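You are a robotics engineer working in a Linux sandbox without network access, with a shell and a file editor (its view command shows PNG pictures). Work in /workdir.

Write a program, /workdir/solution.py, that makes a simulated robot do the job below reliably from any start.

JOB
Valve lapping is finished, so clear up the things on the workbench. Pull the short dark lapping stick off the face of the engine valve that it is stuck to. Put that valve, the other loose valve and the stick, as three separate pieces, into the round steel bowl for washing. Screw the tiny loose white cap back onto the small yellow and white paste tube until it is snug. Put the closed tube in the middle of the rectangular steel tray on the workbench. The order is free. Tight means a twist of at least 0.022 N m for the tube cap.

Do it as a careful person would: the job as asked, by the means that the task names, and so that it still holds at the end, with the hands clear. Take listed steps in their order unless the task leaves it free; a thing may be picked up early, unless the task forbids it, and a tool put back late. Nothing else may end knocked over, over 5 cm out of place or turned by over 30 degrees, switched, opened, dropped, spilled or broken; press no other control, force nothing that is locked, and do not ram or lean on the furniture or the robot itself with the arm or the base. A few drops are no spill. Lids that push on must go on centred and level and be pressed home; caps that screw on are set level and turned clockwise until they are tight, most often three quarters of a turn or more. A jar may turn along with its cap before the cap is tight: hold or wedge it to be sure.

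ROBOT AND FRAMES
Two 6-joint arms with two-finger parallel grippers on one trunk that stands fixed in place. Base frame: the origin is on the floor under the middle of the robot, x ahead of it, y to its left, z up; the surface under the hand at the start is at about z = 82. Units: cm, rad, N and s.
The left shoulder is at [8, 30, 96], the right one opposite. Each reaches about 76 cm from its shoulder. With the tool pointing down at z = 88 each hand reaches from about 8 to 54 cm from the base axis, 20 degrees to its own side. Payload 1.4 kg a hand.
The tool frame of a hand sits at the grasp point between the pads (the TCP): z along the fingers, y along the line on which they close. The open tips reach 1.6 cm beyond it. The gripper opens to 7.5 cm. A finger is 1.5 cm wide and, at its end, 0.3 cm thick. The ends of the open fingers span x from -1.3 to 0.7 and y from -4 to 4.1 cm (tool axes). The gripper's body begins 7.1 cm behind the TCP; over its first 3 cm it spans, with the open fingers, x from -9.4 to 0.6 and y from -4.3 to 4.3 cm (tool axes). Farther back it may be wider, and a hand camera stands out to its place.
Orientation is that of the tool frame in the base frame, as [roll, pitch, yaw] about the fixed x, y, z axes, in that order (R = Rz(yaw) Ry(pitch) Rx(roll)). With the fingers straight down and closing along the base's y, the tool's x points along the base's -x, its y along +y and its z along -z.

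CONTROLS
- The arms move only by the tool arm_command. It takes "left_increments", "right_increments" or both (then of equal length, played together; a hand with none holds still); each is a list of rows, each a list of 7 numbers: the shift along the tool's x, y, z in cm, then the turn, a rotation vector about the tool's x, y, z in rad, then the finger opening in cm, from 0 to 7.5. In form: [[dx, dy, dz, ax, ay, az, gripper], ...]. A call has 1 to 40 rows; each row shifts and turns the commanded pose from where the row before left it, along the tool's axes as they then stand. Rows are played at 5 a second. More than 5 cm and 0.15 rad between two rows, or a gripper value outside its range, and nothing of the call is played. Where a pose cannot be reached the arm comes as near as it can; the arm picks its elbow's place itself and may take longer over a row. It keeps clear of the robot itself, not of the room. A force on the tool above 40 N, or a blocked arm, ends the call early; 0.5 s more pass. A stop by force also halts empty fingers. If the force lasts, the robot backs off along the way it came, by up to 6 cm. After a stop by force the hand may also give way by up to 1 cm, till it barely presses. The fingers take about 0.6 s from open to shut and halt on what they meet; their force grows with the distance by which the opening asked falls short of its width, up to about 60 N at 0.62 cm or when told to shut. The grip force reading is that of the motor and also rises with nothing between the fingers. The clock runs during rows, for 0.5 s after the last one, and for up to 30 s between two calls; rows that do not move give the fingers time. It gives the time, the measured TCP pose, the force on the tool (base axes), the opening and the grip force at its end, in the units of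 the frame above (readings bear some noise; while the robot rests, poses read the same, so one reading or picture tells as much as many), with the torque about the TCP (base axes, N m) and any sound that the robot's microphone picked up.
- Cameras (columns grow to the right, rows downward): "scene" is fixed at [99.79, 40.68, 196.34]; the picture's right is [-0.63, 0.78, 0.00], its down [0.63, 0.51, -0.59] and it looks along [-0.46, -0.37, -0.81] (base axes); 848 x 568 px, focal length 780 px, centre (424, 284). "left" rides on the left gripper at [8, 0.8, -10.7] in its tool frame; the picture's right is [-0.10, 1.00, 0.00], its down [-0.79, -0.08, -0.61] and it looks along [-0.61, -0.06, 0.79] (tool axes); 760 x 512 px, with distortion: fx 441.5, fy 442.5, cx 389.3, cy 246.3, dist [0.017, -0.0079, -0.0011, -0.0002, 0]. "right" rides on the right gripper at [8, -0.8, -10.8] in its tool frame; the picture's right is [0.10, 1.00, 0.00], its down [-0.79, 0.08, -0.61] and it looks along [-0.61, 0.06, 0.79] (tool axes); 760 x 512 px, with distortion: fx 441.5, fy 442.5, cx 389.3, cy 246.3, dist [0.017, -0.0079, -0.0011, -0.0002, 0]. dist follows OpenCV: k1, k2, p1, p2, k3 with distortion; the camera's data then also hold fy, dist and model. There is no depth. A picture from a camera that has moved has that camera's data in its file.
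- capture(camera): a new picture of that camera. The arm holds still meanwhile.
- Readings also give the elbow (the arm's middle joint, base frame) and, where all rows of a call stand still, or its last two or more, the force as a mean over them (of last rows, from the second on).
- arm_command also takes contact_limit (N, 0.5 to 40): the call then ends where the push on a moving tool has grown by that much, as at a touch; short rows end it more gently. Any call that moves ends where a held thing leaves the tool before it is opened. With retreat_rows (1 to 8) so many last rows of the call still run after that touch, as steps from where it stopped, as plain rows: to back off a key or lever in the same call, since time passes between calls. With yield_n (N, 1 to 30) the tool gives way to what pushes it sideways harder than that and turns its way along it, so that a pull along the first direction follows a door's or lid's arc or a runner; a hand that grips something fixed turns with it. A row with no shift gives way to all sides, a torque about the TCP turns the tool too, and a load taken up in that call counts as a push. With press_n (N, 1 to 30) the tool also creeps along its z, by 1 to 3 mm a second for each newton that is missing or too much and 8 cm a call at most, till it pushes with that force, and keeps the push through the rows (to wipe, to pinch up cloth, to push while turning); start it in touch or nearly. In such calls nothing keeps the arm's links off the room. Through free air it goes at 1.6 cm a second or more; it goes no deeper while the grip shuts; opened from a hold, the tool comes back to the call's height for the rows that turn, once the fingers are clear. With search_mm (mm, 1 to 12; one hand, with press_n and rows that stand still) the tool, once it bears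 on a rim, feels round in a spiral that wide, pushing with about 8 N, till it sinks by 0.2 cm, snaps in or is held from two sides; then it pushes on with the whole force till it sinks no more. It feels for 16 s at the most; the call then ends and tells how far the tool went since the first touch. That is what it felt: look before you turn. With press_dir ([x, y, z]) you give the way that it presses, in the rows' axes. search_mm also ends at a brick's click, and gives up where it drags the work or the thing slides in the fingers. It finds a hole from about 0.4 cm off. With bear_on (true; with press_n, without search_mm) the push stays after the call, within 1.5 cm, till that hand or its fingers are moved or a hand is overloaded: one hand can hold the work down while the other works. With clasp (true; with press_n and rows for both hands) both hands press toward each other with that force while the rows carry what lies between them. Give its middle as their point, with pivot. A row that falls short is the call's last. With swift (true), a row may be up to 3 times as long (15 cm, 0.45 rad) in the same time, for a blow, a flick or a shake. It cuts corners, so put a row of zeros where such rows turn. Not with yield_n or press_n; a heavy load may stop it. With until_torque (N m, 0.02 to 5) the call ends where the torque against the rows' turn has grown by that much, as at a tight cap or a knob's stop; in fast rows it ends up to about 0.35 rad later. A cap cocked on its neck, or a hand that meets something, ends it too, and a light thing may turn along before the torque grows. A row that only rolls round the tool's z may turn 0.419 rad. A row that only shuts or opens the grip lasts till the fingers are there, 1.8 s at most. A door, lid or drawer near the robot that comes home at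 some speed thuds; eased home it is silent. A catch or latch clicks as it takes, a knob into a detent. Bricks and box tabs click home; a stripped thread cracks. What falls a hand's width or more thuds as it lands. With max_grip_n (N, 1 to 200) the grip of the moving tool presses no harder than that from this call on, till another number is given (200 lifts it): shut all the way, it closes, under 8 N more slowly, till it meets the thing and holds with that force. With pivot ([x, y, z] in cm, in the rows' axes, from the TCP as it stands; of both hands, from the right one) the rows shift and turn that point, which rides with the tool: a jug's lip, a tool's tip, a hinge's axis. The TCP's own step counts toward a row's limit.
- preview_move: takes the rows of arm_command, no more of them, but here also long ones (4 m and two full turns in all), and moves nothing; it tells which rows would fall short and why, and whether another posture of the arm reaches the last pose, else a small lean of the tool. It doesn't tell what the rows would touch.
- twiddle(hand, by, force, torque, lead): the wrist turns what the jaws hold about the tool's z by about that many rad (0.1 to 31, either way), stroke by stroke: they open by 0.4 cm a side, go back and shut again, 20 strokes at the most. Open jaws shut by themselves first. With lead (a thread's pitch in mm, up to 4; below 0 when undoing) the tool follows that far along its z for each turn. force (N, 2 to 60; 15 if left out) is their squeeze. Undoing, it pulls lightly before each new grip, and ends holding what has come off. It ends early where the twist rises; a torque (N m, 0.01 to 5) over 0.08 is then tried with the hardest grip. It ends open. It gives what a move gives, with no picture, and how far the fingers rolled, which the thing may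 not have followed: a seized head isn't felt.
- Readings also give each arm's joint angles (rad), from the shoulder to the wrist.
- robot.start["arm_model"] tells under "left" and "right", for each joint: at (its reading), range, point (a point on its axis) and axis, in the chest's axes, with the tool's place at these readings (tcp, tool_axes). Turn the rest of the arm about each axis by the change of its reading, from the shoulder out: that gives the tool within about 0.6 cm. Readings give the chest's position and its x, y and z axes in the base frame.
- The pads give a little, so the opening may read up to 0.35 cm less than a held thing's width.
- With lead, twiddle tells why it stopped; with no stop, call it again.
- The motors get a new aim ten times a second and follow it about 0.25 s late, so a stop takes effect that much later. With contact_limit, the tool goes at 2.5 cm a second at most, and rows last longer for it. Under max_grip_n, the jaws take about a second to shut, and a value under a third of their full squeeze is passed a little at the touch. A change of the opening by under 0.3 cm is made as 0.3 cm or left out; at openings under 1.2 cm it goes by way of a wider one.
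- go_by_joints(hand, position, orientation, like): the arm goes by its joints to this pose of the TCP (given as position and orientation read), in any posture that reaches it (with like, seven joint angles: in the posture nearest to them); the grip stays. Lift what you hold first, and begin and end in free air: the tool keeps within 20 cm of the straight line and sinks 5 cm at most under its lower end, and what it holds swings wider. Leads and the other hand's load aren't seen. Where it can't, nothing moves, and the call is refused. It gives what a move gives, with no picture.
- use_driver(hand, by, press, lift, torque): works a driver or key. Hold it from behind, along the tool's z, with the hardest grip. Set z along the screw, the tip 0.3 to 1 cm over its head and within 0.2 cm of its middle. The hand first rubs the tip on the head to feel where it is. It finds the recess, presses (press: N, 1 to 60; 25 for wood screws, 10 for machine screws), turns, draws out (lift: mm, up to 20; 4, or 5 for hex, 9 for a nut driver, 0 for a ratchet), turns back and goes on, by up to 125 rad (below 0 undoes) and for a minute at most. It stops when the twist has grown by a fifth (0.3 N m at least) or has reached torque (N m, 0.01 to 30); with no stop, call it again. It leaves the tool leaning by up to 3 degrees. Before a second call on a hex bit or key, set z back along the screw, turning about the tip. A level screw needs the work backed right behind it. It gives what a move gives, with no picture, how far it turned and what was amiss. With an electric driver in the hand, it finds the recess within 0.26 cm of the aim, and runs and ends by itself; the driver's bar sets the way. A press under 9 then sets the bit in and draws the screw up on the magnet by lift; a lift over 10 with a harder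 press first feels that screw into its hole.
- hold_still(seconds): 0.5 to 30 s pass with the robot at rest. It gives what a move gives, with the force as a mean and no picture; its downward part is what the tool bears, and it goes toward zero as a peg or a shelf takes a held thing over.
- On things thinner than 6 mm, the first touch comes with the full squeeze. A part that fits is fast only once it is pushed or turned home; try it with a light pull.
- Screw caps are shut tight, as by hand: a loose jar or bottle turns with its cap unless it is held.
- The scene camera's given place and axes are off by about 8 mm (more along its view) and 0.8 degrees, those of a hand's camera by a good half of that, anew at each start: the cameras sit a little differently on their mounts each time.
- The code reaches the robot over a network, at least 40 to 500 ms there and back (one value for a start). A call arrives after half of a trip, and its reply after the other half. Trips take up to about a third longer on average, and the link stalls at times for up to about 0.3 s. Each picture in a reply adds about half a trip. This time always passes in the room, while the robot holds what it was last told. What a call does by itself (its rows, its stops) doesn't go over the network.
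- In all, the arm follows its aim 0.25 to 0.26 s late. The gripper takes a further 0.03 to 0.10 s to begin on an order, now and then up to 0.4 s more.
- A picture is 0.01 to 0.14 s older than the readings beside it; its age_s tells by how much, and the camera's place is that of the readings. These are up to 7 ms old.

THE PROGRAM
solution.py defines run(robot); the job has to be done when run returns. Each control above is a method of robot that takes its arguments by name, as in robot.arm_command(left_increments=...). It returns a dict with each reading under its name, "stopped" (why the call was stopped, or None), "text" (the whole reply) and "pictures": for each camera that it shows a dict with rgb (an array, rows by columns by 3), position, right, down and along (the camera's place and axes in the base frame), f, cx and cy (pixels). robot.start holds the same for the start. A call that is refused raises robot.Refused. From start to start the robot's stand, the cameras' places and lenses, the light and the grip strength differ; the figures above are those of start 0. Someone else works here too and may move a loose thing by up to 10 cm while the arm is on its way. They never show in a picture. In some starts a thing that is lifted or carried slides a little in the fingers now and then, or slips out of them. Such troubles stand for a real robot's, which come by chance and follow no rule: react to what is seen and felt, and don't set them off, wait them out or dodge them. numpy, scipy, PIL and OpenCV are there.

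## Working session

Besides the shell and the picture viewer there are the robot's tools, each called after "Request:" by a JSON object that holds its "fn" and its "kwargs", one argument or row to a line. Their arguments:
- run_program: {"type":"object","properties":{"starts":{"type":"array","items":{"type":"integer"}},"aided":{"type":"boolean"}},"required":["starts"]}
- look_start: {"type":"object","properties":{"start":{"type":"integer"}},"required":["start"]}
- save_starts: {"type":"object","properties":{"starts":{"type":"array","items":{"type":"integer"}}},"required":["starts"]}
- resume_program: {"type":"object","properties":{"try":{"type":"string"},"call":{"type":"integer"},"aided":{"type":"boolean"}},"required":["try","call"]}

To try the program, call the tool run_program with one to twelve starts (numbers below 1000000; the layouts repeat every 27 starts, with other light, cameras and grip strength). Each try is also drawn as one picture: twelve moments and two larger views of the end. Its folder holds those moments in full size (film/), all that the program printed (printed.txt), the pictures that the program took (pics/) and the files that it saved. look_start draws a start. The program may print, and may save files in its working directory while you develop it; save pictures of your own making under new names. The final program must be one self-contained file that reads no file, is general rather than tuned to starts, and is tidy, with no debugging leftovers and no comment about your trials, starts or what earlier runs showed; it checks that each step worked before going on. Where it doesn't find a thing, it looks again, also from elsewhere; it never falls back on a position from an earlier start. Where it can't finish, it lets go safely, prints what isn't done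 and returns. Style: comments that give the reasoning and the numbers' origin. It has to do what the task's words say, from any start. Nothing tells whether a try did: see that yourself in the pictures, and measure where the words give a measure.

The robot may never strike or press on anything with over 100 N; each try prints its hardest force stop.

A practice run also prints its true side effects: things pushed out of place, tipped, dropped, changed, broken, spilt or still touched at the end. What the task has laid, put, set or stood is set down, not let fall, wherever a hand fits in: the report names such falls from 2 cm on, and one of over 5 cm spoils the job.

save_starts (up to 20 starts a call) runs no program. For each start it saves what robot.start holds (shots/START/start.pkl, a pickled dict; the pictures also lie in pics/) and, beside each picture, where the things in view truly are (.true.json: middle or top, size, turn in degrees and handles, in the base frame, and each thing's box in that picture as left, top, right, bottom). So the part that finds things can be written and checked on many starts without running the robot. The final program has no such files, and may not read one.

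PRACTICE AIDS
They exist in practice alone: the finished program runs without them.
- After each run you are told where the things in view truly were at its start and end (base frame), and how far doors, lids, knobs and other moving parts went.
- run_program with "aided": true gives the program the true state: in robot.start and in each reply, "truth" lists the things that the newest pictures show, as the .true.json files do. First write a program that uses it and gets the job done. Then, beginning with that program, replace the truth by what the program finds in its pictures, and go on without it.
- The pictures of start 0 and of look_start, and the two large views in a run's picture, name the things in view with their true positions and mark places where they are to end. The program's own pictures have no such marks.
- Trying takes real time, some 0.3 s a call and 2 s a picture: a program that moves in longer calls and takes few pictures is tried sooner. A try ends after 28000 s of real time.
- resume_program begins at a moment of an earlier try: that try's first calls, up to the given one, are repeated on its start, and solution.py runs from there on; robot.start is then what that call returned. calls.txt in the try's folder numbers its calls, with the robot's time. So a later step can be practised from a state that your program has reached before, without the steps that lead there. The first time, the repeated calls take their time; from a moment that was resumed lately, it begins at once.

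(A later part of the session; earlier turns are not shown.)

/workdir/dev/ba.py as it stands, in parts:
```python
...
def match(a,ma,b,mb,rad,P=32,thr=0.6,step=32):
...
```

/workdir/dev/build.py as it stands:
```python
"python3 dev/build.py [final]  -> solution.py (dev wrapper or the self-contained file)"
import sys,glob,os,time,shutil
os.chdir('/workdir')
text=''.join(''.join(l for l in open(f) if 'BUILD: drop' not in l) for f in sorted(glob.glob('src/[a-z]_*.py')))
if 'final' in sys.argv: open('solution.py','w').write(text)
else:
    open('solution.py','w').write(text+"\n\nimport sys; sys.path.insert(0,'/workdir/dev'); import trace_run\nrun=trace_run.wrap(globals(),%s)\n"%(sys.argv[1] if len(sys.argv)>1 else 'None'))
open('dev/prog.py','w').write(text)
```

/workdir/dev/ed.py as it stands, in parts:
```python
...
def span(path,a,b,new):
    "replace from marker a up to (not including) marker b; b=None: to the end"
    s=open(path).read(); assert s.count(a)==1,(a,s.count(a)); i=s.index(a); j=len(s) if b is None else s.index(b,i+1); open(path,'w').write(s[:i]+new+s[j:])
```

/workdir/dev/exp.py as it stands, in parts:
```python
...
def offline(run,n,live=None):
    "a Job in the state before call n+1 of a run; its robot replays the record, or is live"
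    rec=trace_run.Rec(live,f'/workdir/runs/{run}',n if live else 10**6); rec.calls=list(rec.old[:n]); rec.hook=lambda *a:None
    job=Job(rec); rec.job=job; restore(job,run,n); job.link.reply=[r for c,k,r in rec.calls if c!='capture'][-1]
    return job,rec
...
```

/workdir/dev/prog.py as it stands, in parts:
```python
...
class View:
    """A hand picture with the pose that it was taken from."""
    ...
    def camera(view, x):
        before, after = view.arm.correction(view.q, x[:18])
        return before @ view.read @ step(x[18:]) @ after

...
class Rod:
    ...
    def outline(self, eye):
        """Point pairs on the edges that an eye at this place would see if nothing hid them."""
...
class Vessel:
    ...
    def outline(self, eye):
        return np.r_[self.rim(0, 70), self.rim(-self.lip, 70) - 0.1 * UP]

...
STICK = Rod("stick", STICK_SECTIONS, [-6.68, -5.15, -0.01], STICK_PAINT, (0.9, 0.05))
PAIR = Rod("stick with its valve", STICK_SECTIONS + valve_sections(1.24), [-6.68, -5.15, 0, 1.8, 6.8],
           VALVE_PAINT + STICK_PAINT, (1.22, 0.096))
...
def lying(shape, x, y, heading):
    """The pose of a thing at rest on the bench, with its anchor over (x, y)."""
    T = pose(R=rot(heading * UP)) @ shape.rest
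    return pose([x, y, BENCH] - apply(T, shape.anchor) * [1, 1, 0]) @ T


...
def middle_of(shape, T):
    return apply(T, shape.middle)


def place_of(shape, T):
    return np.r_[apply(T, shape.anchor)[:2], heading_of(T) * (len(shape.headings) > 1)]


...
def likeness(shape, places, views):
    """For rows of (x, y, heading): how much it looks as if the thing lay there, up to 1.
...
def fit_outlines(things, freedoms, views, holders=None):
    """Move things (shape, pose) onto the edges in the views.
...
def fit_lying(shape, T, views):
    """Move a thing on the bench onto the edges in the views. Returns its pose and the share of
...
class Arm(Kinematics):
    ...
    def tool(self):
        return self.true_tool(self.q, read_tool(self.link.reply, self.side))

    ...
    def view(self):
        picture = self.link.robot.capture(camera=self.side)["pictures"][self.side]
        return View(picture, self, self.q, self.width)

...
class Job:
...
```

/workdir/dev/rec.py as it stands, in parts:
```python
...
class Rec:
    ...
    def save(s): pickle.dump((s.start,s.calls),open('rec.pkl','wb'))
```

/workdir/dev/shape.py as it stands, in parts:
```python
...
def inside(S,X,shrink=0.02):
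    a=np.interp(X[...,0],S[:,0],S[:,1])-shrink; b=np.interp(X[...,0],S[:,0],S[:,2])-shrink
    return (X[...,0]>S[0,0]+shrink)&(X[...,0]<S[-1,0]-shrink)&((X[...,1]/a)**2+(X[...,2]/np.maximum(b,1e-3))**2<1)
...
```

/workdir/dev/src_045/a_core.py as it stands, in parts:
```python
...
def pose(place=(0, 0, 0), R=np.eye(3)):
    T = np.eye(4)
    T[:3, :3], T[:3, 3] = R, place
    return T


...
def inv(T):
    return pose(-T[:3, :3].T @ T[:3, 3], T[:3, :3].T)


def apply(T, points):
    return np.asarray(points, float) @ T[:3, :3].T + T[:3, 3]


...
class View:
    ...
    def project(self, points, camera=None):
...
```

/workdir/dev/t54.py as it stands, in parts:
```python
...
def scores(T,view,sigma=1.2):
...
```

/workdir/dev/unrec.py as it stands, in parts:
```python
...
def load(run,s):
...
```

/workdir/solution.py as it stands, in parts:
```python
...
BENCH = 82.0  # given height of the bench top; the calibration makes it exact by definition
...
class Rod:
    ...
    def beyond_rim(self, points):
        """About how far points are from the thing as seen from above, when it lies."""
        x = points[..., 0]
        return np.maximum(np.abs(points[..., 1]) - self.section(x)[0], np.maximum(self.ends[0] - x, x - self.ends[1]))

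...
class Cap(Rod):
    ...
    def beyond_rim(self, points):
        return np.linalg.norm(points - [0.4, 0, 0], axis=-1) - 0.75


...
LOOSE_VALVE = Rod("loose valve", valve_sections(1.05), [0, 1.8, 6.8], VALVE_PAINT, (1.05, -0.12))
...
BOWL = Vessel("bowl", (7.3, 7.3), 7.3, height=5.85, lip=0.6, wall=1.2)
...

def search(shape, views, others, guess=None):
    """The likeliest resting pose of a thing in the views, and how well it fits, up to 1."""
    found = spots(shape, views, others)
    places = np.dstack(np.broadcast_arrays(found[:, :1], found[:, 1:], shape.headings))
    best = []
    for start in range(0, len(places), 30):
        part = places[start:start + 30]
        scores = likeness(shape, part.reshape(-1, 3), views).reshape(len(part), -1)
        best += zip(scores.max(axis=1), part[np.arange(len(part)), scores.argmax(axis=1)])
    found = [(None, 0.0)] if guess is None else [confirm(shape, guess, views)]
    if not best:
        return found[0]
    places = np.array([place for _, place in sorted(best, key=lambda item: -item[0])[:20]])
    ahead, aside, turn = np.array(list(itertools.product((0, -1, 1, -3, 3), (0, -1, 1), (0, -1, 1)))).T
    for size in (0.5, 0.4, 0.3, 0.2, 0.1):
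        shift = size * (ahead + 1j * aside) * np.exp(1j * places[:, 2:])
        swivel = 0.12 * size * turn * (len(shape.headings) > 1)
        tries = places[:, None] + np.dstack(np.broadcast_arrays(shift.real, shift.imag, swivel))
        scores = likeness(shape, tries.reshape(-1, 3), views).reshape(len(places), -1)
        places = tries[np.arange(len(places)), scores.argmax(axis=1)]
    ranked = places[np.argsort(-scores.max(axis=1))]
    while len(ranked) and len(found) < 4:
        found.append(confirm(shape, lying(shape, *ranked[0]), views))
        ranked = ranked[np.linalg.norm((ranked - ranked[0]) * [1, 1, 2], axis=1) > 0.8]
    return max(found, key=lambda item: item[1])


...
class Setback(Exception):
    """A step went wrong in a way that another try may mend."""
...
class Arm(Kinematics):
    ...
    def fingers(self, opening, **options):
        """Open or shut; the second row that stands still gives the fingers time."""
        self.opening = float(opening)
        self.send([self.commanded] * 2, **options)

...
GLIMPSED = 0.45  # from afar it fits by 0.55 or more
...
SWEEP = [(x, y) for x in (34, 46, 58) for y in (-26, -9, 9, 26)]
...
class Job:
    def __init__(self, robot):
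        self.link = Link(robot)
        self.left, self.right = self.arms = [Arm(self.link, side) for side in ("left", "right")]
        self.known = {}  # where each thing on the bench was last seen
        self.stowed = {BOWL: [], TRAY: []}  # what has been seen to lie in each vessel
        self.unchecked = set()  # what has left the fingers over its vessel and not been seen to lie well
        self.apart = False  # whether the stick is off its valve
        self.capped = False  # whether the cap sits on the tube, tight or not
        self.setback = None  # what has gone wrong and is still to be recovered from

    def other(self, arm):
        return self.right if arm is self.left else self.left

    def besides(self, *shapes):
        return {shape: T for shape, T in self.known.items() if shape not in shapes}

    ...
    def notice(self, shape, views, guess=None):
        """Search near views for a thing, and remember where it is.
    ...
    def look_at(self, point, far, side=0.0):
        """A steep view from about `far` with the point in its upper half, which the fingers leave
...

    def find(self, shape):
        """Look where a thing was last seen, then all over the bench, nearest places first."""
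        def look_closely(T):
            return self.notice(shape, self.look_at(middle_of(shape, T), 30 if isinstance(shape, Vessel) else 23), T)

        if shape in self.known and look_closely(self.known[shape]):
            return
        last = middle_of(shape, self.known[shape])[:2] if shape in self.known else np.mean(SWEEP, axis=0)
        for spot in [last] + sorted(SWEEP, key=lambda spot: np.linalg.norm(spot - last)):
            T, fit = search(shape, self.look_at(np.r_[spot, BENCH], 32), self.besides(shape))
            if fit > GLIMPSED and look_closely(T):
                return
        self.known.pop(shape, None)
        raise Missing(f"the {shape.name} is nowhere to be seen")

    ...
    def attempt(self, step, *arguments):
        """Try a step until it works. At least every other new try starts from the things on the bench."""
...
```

View /workdir/dev/o.png

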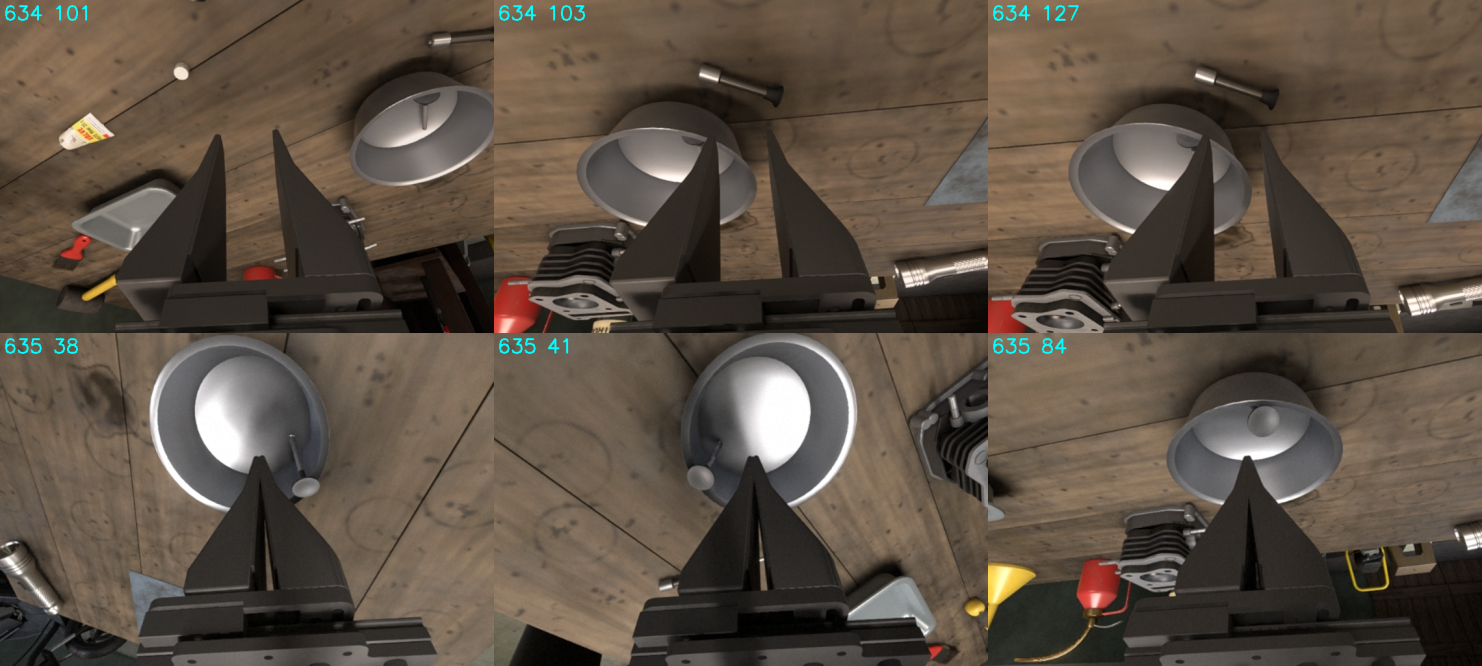

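```bash
cd /workdir && cat > dev/t86.py <<'E'
"likeness and edge fit of every logged search in a run, against the truth"
import sys,re,time,gc; sys.path.insert(0,'/workdir/dev'); from exp import *
np.set_printoptions(precision=2,suppress=True,linewidth=220)
NAME={'loose valve':'exhaust valve','freed valve':'intake valve','stick':'lapping stick','stick with its valve':'lapping stick','tube':'valve paste tube','cap':'tube cap'}
rows=[]
for run in sys.argv[2:]:
    st,c=pickle.load(open(f'/workdir/runs/{run}/rec.pkl','rb')); S=pickle.load(open(f'/workdir/runs/{run}/states.pkl','rb'))
    class R: start=st
    job=Job(R); seen=set()
    for l in open(f'/workdir/runs/{run}/log.txt'):
        m=re.match(r'\s*(\d+)\s+\d+s\s+search ([a-z ]+) \[(.*?)\] ([-\d.]+)',l)
        if not m or m[2] not in NAME or m[2]=='cap' or int(m[1])<33 or float(m[4])<0.42: continue
        n=int(m[1]); place=np.array(m[3].split(),float); sh=SHAPES[m[2]]; pics=c[n-1][2].get('pictures')
        if c[n-1][0]!='capture': continue
        side=c[n-1][1]['camera']; s=S[n-1]['arms'][side=='right']; arm=job.arms[side=='right']; vars(arm).update(s); arm.load=None
        job.link.reply=[r for nm,k,r in c[:n] if nm!='capture'][-1]
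        key=(m[2],side,tuple(np.round(arm.tool[:3,3]/2)),tuple(np.round(place[:2]/2)))
        if key in seen: continue
        seen.add(key)
        v=View(pics[side],arm,arm.q,arm.width); T=lying(sh,*place)
        T,e=fit_lying(sh,T,[v]); lk=likeness(sh,place_of(sh,T)[None],[v])[0]
        tr={t['name']:t for nm,k,r in c[:n] for t in r.get('truth',[])}; mid=middle_of(STICK if sh is PAIR else sh,T)
        near=min(tr.values(),key=lambda t:np.linalg.norm(np.array(t['centre'])-mid)); d=np.linalg.norm(np.array(near['centre'])-mid)
        ok=near['name']==NAME[m[2]] and d<2.2
        rows.append((run,n,m[2],ok,near['name'],round(d,1),round(lk,2),round(e,2),round(np.linalg.norm(v.camera[:3,3]-mid),0)))
        print(*rows[-1],flush=True)
    del c,S; gc.collect()
pickle.dump(rows,open(f'/workdir/dev/{sys.argv[1]}.pkl','wb'))
E
timeout 570 python3 dev/t86.py fa 049_start634 049_start635 049_start633 043_start171 047_start627 > dev/fa.txt; sort -k4,4 dev/fa.txt | awk '{print}' | grep False | awk '{print $(NF-1),$0}' | sort -rn | head -30 | cut -d' ' -f2-; echo; grep True dev/fa.txt | awk '{print $(NF-1)+$(NF-2),$0}' | sort -n | head -25 | cut -d' ' -f2-; wc -l dev/fa.txt
```

```text
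049_start634 43 loose valve False intake valve 1.6 0.82 0.74 20.0
049_start635 240 stick False lapping stick 6.1 0.29 0.72 40.0
049_start634 206 stick False exhaust valve 0.9 0.49 0.71 40.0
049_start634 152 stick False lapping stick 2.4 0.5 0.71 57.0
049_start634 666 stick False rubber mallet 8.9 0.43 0.69 50.0
049_start634 414 freed valve False exhaust valve 0.7 0.81 0.69 40.0
049_start633 116 freed valve False wire brush 8.8 0.3 0.66 59.0
049_start633 530 freed valve False right workbench drawer 29.4 0.14 0.6 36.0
049_start633 190 freed valve False wire brush 0.9 0.28 0.59 62.0
049_start634 362 stick False exhaust valve 1.1 0.41 0.56 39.0
049_start635 177 stick False intake valve 0.6 0.48 0.55 46.0
049_start634 618 stick False rubber mallet 6.1 0.38 0.55 51.0
049_start634 41 loose valve False intake valve 2.4 0.92 0.55 27.0
049_start635 187 stick False small steel tray 8.7 0.38 0.54 35.0
043_start171 106 stick with its valve False intake valve 2.6 0.56 0.54 44.0
049_start633 433 freed valve False intake valve 2.7 0.4 0.53 52.0
049_start633 111 freed valve False wire brush 8.6 0.25 0.53 38.0
049_start634 359 stick False wire brush 6.5 0.28 0.52 56.0
049_start634 138 stick False paint brush 10.3 0.39 0.52 42.0
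049_start633 219 freed valve False small steel tray 10.9 0.34 0.52 35.0
049_start635 182 stick False intake valve 1.1 0.68 0.5 43.0
049_start634 417 freed valve False exhaust valve 0.4 0.94 0.5 23.0
049_start634 559 stick False wire brush 1.0 0.57 0.49 69.0
049_start634 411 freed valve False wire brush 7.8 0.36 0.49 55.0
049_start634 173 stick False rubber mallet 9.1 0.45 0.49 72.0
049_start633 430 freed valve False small steel tray 7.7 0.45 0.49 53.0
049_start633 201 freed valve False intake valve 2.5 0.35 0.47 55.0
043_start171 91 stick with its valve False lapping stick 2.2 0.55 0.47 22.0
049_start635 86 stick False intake valve 1.0 0.62 0.45 29.0
049_start635 235 stick False paint brush 4.1 0.48 0.45 42.0

049_start634 201 stick True lapping stick 0.9 0.4 0.46 23.0
049_start634 673 stick True lapping stick 0.9 0.43 0.45 23.0
049_start634 305 stick True lapping stick 1.1 0.52 0.38 24.0
049_start634 103 stick True lapping stick 1.1 0.49 0.43 23.0
049_start634 355 stick True lapping stick 1.0 0.44 0.48 28.0
049_start634 609 stick True lapping stick 0.9 0.44 0.48 23.0
049_start634 655 stick True lapping stick 0.6 0.34 0.59 41.0
049_start634 143 stick True lapping stick 1.2 0.62 0.34 28.0
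049_start634 607 stick True lapping stick 0.9 0.33 0.65 42.0
049_start634 287 stick True lapping stick 1.1 0.59 0.4 23.0
049_start634 145 stick True lapping stick 1.1 0.52 0.48 23.0
049_start634 339 stick True lapping stick 0.9 0.48 0.53 23.0
043_start171 134 stick True lapping stick 0.5 0.5 0.52 38.0
049_start634 125 stick True lapping stick 0.8 0.56 0.46 35.0
049_start634 219 stick True lapping stick 0.8 0.32 0.71 42.0
049_start634 63 stick with its valve True lapping stick 0.8 0.48 0.56 36.0
043_start171 109 stick with its valve True lapping stick 0.8 0.57 0.48 23.0
049_start634 159 stick True lapping stick 0.9 0.62 0.51 23.0
043_start171 78 stick with its valve True lapping stick 0.7 0.75 0.43 19.0
049_start633 384 freed valve True intake valve 1.6 0.52 0.73 23.0
049_start634 211 stick True lapping stick 0.9 0.63 0.62 35.0
049_start633 242 tube True valve paste tube 0.6 0.48 0.79 22.0
047_start627 85 freed valve True intake valve 0.8 0.48 0.84 33.0
049_start634 101 stick True lapping stick 1.0 0.75 0.57 35.0
049_start634 315 stick True lapping stick 1.1 0.65 0.69 35.0
124 dev/fa.txt
```

```bash
cd /workdir && cat > dev/t87.py <<'E'
import sys; sys.path.insert(0,'/workdir/dev'); from exp import *
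from PIL import Image
np.set_printoptions(precision=2,suppress=True,linewidth=220)
out=[]
for run,n,side,sh,place in (('049_start634',103,0,STICK,(51.23,26.76,1.11)),('049_start634',127,0,STICK,(51.2,26.7,1.11))):
    job,rec=offline(run,n-1); arm=job.arms[side]; v=arm.view(); rgb=rec.calls[-1][2]['pictures'][arm.side]['rgb']
    T=lying(sh,*place); T,e=fit_lying(sh,T,[v]); print(e,likeness(sh,place_of(sh,T)[None],[v]))
    (T2,),(f2,),_=fit_outlines([(sh,T)],[(pose(T[:3,3]),np.array([.5,.5,.3,.03,.03,.15]))],[v]); print(f2,(T2-T)[:3,3],T2[:3,0],T[:3,0])
    c=v.project(middle_of(sh,T)).astype(int); k=6
    for TT in (T,T2):
        im=cv2.resize(rgb[c[1]-45:c[1]+45,c[0]-80:c[0]+80],None,fx=k,fy=k,interpolation=cv2.INTER_CUBIC); im=(255*(im/255.)**.6).astype(np.uint8)
        uv=v.project(apply(TT,sh.outline(apply(inv(TT),v.camera[:3,3]))[:,0]))
        for p in uv: cv2.circle(im,tuple(((p-c+[80,45]+.5)*k).astype(int)),2,(0,255,0),-1)
        out.append(cv2.resize(im,None,fx=.75,fy=.75,interpolation=cv2.INTER_AREA))
Image.fromarray(np.vstack([np.hstack(out[:2]),np.hstack(out[2:])])).save('dev/o.png')
E
timeout 300 python3 dev/t87.py; sed -n '/^class View/,/^def calibrate_mount/p' src/a_core.py
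```

```text
0.4315068493150685 [0.49]
0.5136986301369864 [ 0.28 -0.08 -0.43] [0.44 0.9  0.07] [0.44 0.9  0.05]
0.4513888888888889 [0.58]
0.6598639455782312 [ 0.13 -0.01 -0.46] [0.47 0.88 0.05] [0.45 0.89 0.05]
class View:
    """A hand picture with the pose that it was taken from."""

    def __init__(self, picture, arm, q, opening):
        self.arm, self.opening = arm, opening
        self.read = read_camera(picture) @ inv(arm.given_mount)
        exact = arm.inverse(self.read, q)  # the picture's pose is newer than the last readings
        self.q = q if exact is None else exact
        self.focal = np.array([picture["f"], picture.get("fy", picture["f"])])
        self.centre = np.array([picture["cx"], picture["cy"]])
        self.dist = np.array(picture.get("dist", np.zeros(5)), float)
        self.size = np.array(picture["rgb"].shape[1::-1])
        # Logarithms turn exposure, colour cast and shade into offsets. Red over blue tells
        # wood from all that is grey; green over blue tells the tube's yellow.
        log = np.log(blur(picture["rgb"].astype(np.float32), 0.8) + 10)
        warmth, green = (blur(log[..., k] - log[..., 2], 0.8) for k in (0, 1))
        self.layers = np.dstack([warmth, log.mean(axis=2), green, np.zeros_like(green)])
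        self.edges = edge_map(self.layers[..., :2] * np.float32([2, 1]))
        self.locate()

    def locate(self):
        """Take over the arm's present calibration. The last layer marks what the hand leaves free."""
        self.tool = self.arm.true_tool(self.q, self.read)
        self.camera = self.tool @ self.arm.mount
        self.layers[2:-2, 2:-2, 3] = self.unblocked()[2:-2, 2:-2]

    def project(self, points, camera=None):
        X = apply(inv(self.camera if camera is None else camera), points)
        x, y = np.moveaxis(X[..., :2] / np.maximum(X[..., 2:], 0.1), -1, 0)
        k1, k2, p1, p2, _ = self.dist
        r2 = np.minimum(x * x + y * y, 3.0)
        radial = 1 + k1 * r2 + k2 * r2 * r2
        return np.stack([x * radial + 2 * p1 * x * y + p2 * (r2 + 2 * x * x),
                         y * radial + 2 * p2 * x * y + p1 * (r2 + 2 * y * y)],
                        axis=-1) * self.focal + self.centre

    def within(self, uv, border=2):
        return ((uv > border) & (uv < self.size - 1 - border)).all(axis=-1)

    def sharpness(self, points):
        """How much this view's word on the points is worth: more from near and from above."""
        way = self.camera[:3, 3] - points
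        return np.maximum(way[..., 2], 0) ** 2 / (way ** 2).sum(axis=-1) ** 2 * 400

    def unblocked(self):
        """1 where the picture shows something other than its own hand."""
        free = np.ones(self.size[::-1], np.uint8)
        root = [[0.6, 2.3, -6.3], [0.6, 0, -6.3]]
        faces = [np.r_[FINGER_FRONT, root], np.r_[FINGER_FRONT[:1], FINGER_BACK, root[1:]],
                 [root[1], FINGER_BACK[1], [-8, 0, -6.3]]]
        shapes = [on_finger(face, self.opening, sign) for face in faces for sign in (1, -1)]
        shapes.append([[0.7, -5, -6.1], [0.7, 5, -6.1], [0.7, 5, -11], [0.7, -5, -11]])
        for shape in shapes:
            cv2.fillPoly(free, [self.project(shape, self.arm.mount).round().astype(np.int32)], 0)
        return cv2.erode(free, np.ones((5, 5), np.uint8))


def edge_map(layers):
    """Each pixel's gradient as a tensor (xx, xy, yy), with strong edges toned down."""
    gx, gy = (cv2.Sobel(layers, -1, *order) / 8 for order in ((1, 0), (0, 1)))
    products = np.dstack([(gx * gx).sum(2), (gx * gy).sum(2), (gy * gy).sum(2)])
    return products / (np.sqrt(products[..., :1] + products[..., 2:]) + 0.01)


def edge_strength(edges, uv, n):
    """How strong an edge runs through the pixels uv, across the normals n."""
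    t = sample(edges, uv)
    return np.maximum(t[..., 0] * n[..., 0] ** 2 + 2 * t[..., 1] * n[..., 0] * n[..., 1]
                      + t[..., 2] * n[..., 1] ** 2, 0)


def segment(a, b, count):
    """Outline points along a line, each paired with a point a little further on."""
    t = (np.arange(count)[:, None, None] + np.array([[0.5], [0.6]])) / count
    return np.asarray(a) + np.subtract(b, a) * t


def with_normals(uv):
    """Pixels of an outline's points and the normals there, from its projected point pairs."""
    along = unit(uv[..., 1, :] - uv[..., 0, :] + 1e-9)
    return uv[..., 0, :], along[..., ::-1] * [-1, 1]


def snap_outline(outline, edge_maps, x, spread, reaches):
    """Move the unknowns x until an outline lies on the pictures' edges.

    outline(x) gives the projected point pairs for each edge map; x is expected within
    `spread` of zero. Returns x and, for each map, which points found their edge."""
    for reach in reaches:
        offsets, marks = np.arange(-reach, reach + 0.1, 0.5), []
        for edges, pairs in zip(edge_maps, outline(x)):
            uv, n = with_normals(pairs)
            profile = edge_strength(edges, uv[:, None] + n[:, None] * offsets[:, None], n[:, None])
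            k = np.clip((profile * np.exp(-0.3 * (offsets / reach) ** 2)).argmax(axis=1), 1, len(offsets) - 2)
            a, b, c = (profile[np.arange(len(k)), k + i] for i in (-1, 0, 1))
            shift = offsets[k] + 0.5 * np.clip((a - c) / (2 * np.minimum(a - 2 * b + c, -1e-9)), -1, 1)
            marks.append((uv + n * shift[:, None], n, np.clip(b / 0.04, 0, 1)))

        def misses(x):
            return [((pairs[:, 0] - uv) * n).sum(axis=1) for pairs, (uv, n, _) in zip(outline(x), marks)]

        def cost(x):  # a point that is far off is on some other edge, and counts little
            soft = [np.arctan(m * 3 / reach) * reach / 3 * mark[2] for m, mark in zip(misses(x), marks)]
            return np.concatenate(soft + [0.7 * x / spread])

        x = least_squares(cost, x, x_scale=spread, max_nfev=12).x
    return x, [(np.abs(m) < 1) & (mark[2] > 0.3) for m, mark in zip(misses(x), marks)]


# ---------------------------------------------------------------- calibration

def calibrate_mount(arm, views):
```

View /workdir/dev/o.png

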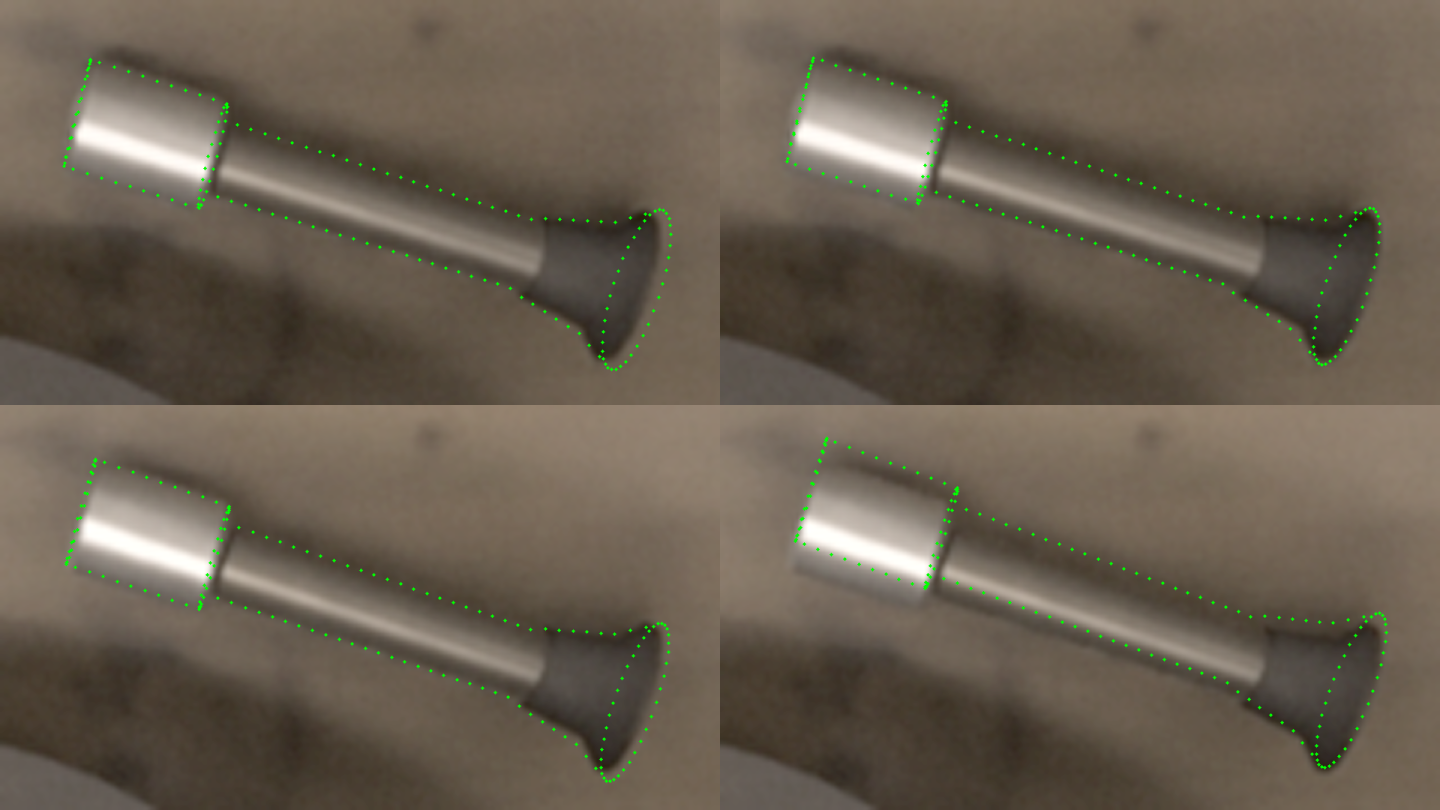

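```bash
cd /workdir && for f in runs/0[2-4]*/log.txt; do grep -q "search stick \[" $f && echo $f $(grep -B1 "search stick \[" $f | grep -v "^--" | awk '/search stick/{ if (prev !~ / 32$/) printf "%s ", $NF=="[0]"?$(NF-1):""} {prev=$0}' | cut -c1-200); done; echo; awk '$NF<=31' dev/fa.txt | grep False | awk '{print ($(NF-1)+$(NF-2))/2,$0}' | sort -rn | head -12
```

```text
runs/021_start3/log.txt 0.51 0.81 0.71
runs/030_start102/log.txt 0.75 0.71 0.80 0.72
runs/043_start171/log.txt 0.37 0.78 0.73 0.77 0.73
runs/049_start634/log.txt 0.47 0.39 0.40 0.51 0.37 0.32 0.50 0.22 0.48 0.61 0.38 0.26 0.56 0.27 0.26 0.47 0.40 0.60 0.54 0.54 0.36 0.50 0.44 0.40 0.47 0.38 0.56 0.37 0.35 0.47 0.21 0.54 0.40 0.53 0.38 0.24 0.45 0.34 0.45 0.38
runs/049_start635/log.txt 0.45 0.45 0.52 0.75 0.73 0.53 0.48 0.50 0.59 0.45 0.53 0.44 0.44 0.53 0.63 0.44 0.34 0.25 0.34 0.50 0.39 0.33 0.52 0.39 0.09 0.53 0.35 0.10 0.54 0.43 0.34 0.53

0.78 049_start634 43 loose valve False intake valve 1.6 0.82 0.74 20.0
0.735 049_start634 41 loose valve False intake valve 2.4 0.92 0.55 27.0
0.72 049_start634 417 freed valve False exhaust valve 0.4 0.94 0.5 23.0
0.69 049_start634 419 freed valve False exhaust valve 0.5 0.96 0.42 19.0
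0.58 049_start635 174 stick False intake valve 0.8 0.81 0.35 24.0
0.54 049_start634 111 stick False exhaust valve 0.8 0.64 0.44 30.0
0.535 049_start635 86 stick False intake valve 1.0 0.62 0.45 29.0
0.535 049_start635 144 stick False intake valve 0.9 0.7 0.37 24.0
0.53 049_start634 375 stick False exhaust valve 0.8 0.61 0.45 30.0
0.525 049_start634 271 stick False exhaust valve 0.8 0.63 0.42 30.0
0.52 049_start635 401 stick False tube cap 34.9 0.6 0.44 25.0
0.51 049_start634 39 loose valve False intake valve 3.5 0.64 0.38 18.0
```

```bash
cd /workdir && cat > dev/e48.py <<'E'
import sys; sys.path.insert(0,'/workdir/dev'); from ed import *
sub(B,'''def search(shape, views, others, guess=None):''','''def on_another(shape, T, others):
    """Whether most of a thing would lie on a known one; the valve on the stick passes for a loose one."""
    points = apply(T, shape.inside[:, 0])
    return any(np.mean(other.beyond_rim(apply(inv(at), points)) < 0.75) > 0.7 for other, at in others.items())


def search(shape, views, others, guess=None):''')
sub(B,'''    ranked = places[np.argsort(-scores.max(axis=1))]
''','''    ranked = places[np.argsort(-scores.max(axis=1))]
    ranked = ranked[[not on_another(shape, lying(shape, *place), others) for place in ranked]]
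''')
span(D,"    def find(self, shape):","        self.known.pop(shape, None)\n        raise Missing",'''    def find(self, shape):
        """Look where a thing was last seen, then all over the bench, nearest places first."""
        def look_closely(T, side):
            far = 30 if isinstance(shape, Vessel) else 23
            return self.notice(shape, self.look_at(middle_of(shape, T), far, side), T)

        if shape in self.known and look_closely(self.known[shape], 0):
            return
        last = middle_of(shape, self.known[shape])[:2] if shape in self.known else np.mean(SWEEP, axis=0)
        for spot in [last] + sorted(SWEEP, key=lambda spot: np.linalg.norm(spot - last)):
            T, fit = search(shape, self.look_at(np.r_[spot, BENCH], 32), self.besides(shape))
            if fit > GLIMPSED and look_closely(T, next(self.sides)):
                return
''')
sub(D,'''recovered from
''','''recovered from
        self.sides = itertools.cycle((0, -1.3, 1.3))  # turns of the hand for a new look; gloss hides a thing from some
''')
E
python3 dev/e48.py; python3 dev/build.py; awk 'length>120' src/*.py; cat > dev/t88.py <<'E'
from exp import *
def f(job):
    job.left.fingers(0); job.setback=Setback('x')
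    print(job.attempt(job.stow,job.left,LOOSE_VALVE,BOWL,2.2))
    print(job.attempt(job.finish))
E
echo "import sys; sys.path.insert(0,'/workdir/dev'); import exp,t88; run=exp.resume('049_start634',36,t88.f)" > solution.py
```

```text
(no output)
```

Request:
{"fn": "resume_program", "kwargs": {
  "try": "049_start634",
  "call": 36,
  "aided": true
}}

```text
start 634: the program ran to its end; ended at 167 s after 26 calls; force stops 0; side effects: none; picture: runs/050_start634/film.png
truly, at the start (base frame, cm): intake valve middle [46.9, 10.4, 83.5], turned -90.0 degrees; steel wash bowl middle [58.0, 23.0, 85.0], turned -90.0 degrees; exhaust valve middle [42.9, 20.2, 82.6], turned 148.0 degrees; lapping stick middle [40.9, 13.2, 82.9], turned -90.0 degrees; valve paste tube middle [40.0, -11.1, 82.9], turned 90.0 degrees; small steel tray middle [56.0, -17.0, 84.0], turned -90.0 degrees; wire brush middle [37.4, -43.6, 82.8], turned -90.0 degrees; paint brush middle [60.0, -43.0, 82.7], turned -70.0 degrees; tube cap middle [40.0, 5.0, 82.4], turned -90.0 degrees; cotton rag middle [62.8, 62.6, 82.1], its own corners [[52.0, 73.3, 82.2], [52.1, 51.7, 82.2], [73.9, 51.8, 82.1], [73.5, 73.8, 82.2]], 98% lying open
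truly, at the end (base frame, cm): intake valve middle [46.9, 10.4, 83.5], turned -90.0 degrees; steel wash bowl middle [58.0, 23.0, 85.0], turned -90.0 degrees; exhaust valve middle [57.9, 25.1, 83.1], turned -52.0 degrees; lapping stick middle [40.9, 13.2, 82.9], turned -90.0 degrees; valve paste tube middle [40.0, -11.1, 82.9], turned 90.0 degrees; small steel tray middle [56.0, -17.0, 84.0], turned -90.0 degrees; wire brush middle [37.4, -43.6, 82.8], turned -90.0 degrees; tube cap middle [40.0, 5.0, 82.4], turned -90.0 degrees; paint brush middle [60.0, -43.0, 82.7], turned -70.0 degrees
truly, parts that move: right workbench drawer slides from 0 (shut) to 320 (open) mm: 0 at the start, 0 to 0 on the way, 0 at the end
True
True
```

```bash
cd /workdir && echo "{}" > dev/faults.txt && python3 dev/build.py && cp -r src dev/src_051 && df -h . | tail -1
```

```text
/dev/vda        252G   17G   65G  21% /
```

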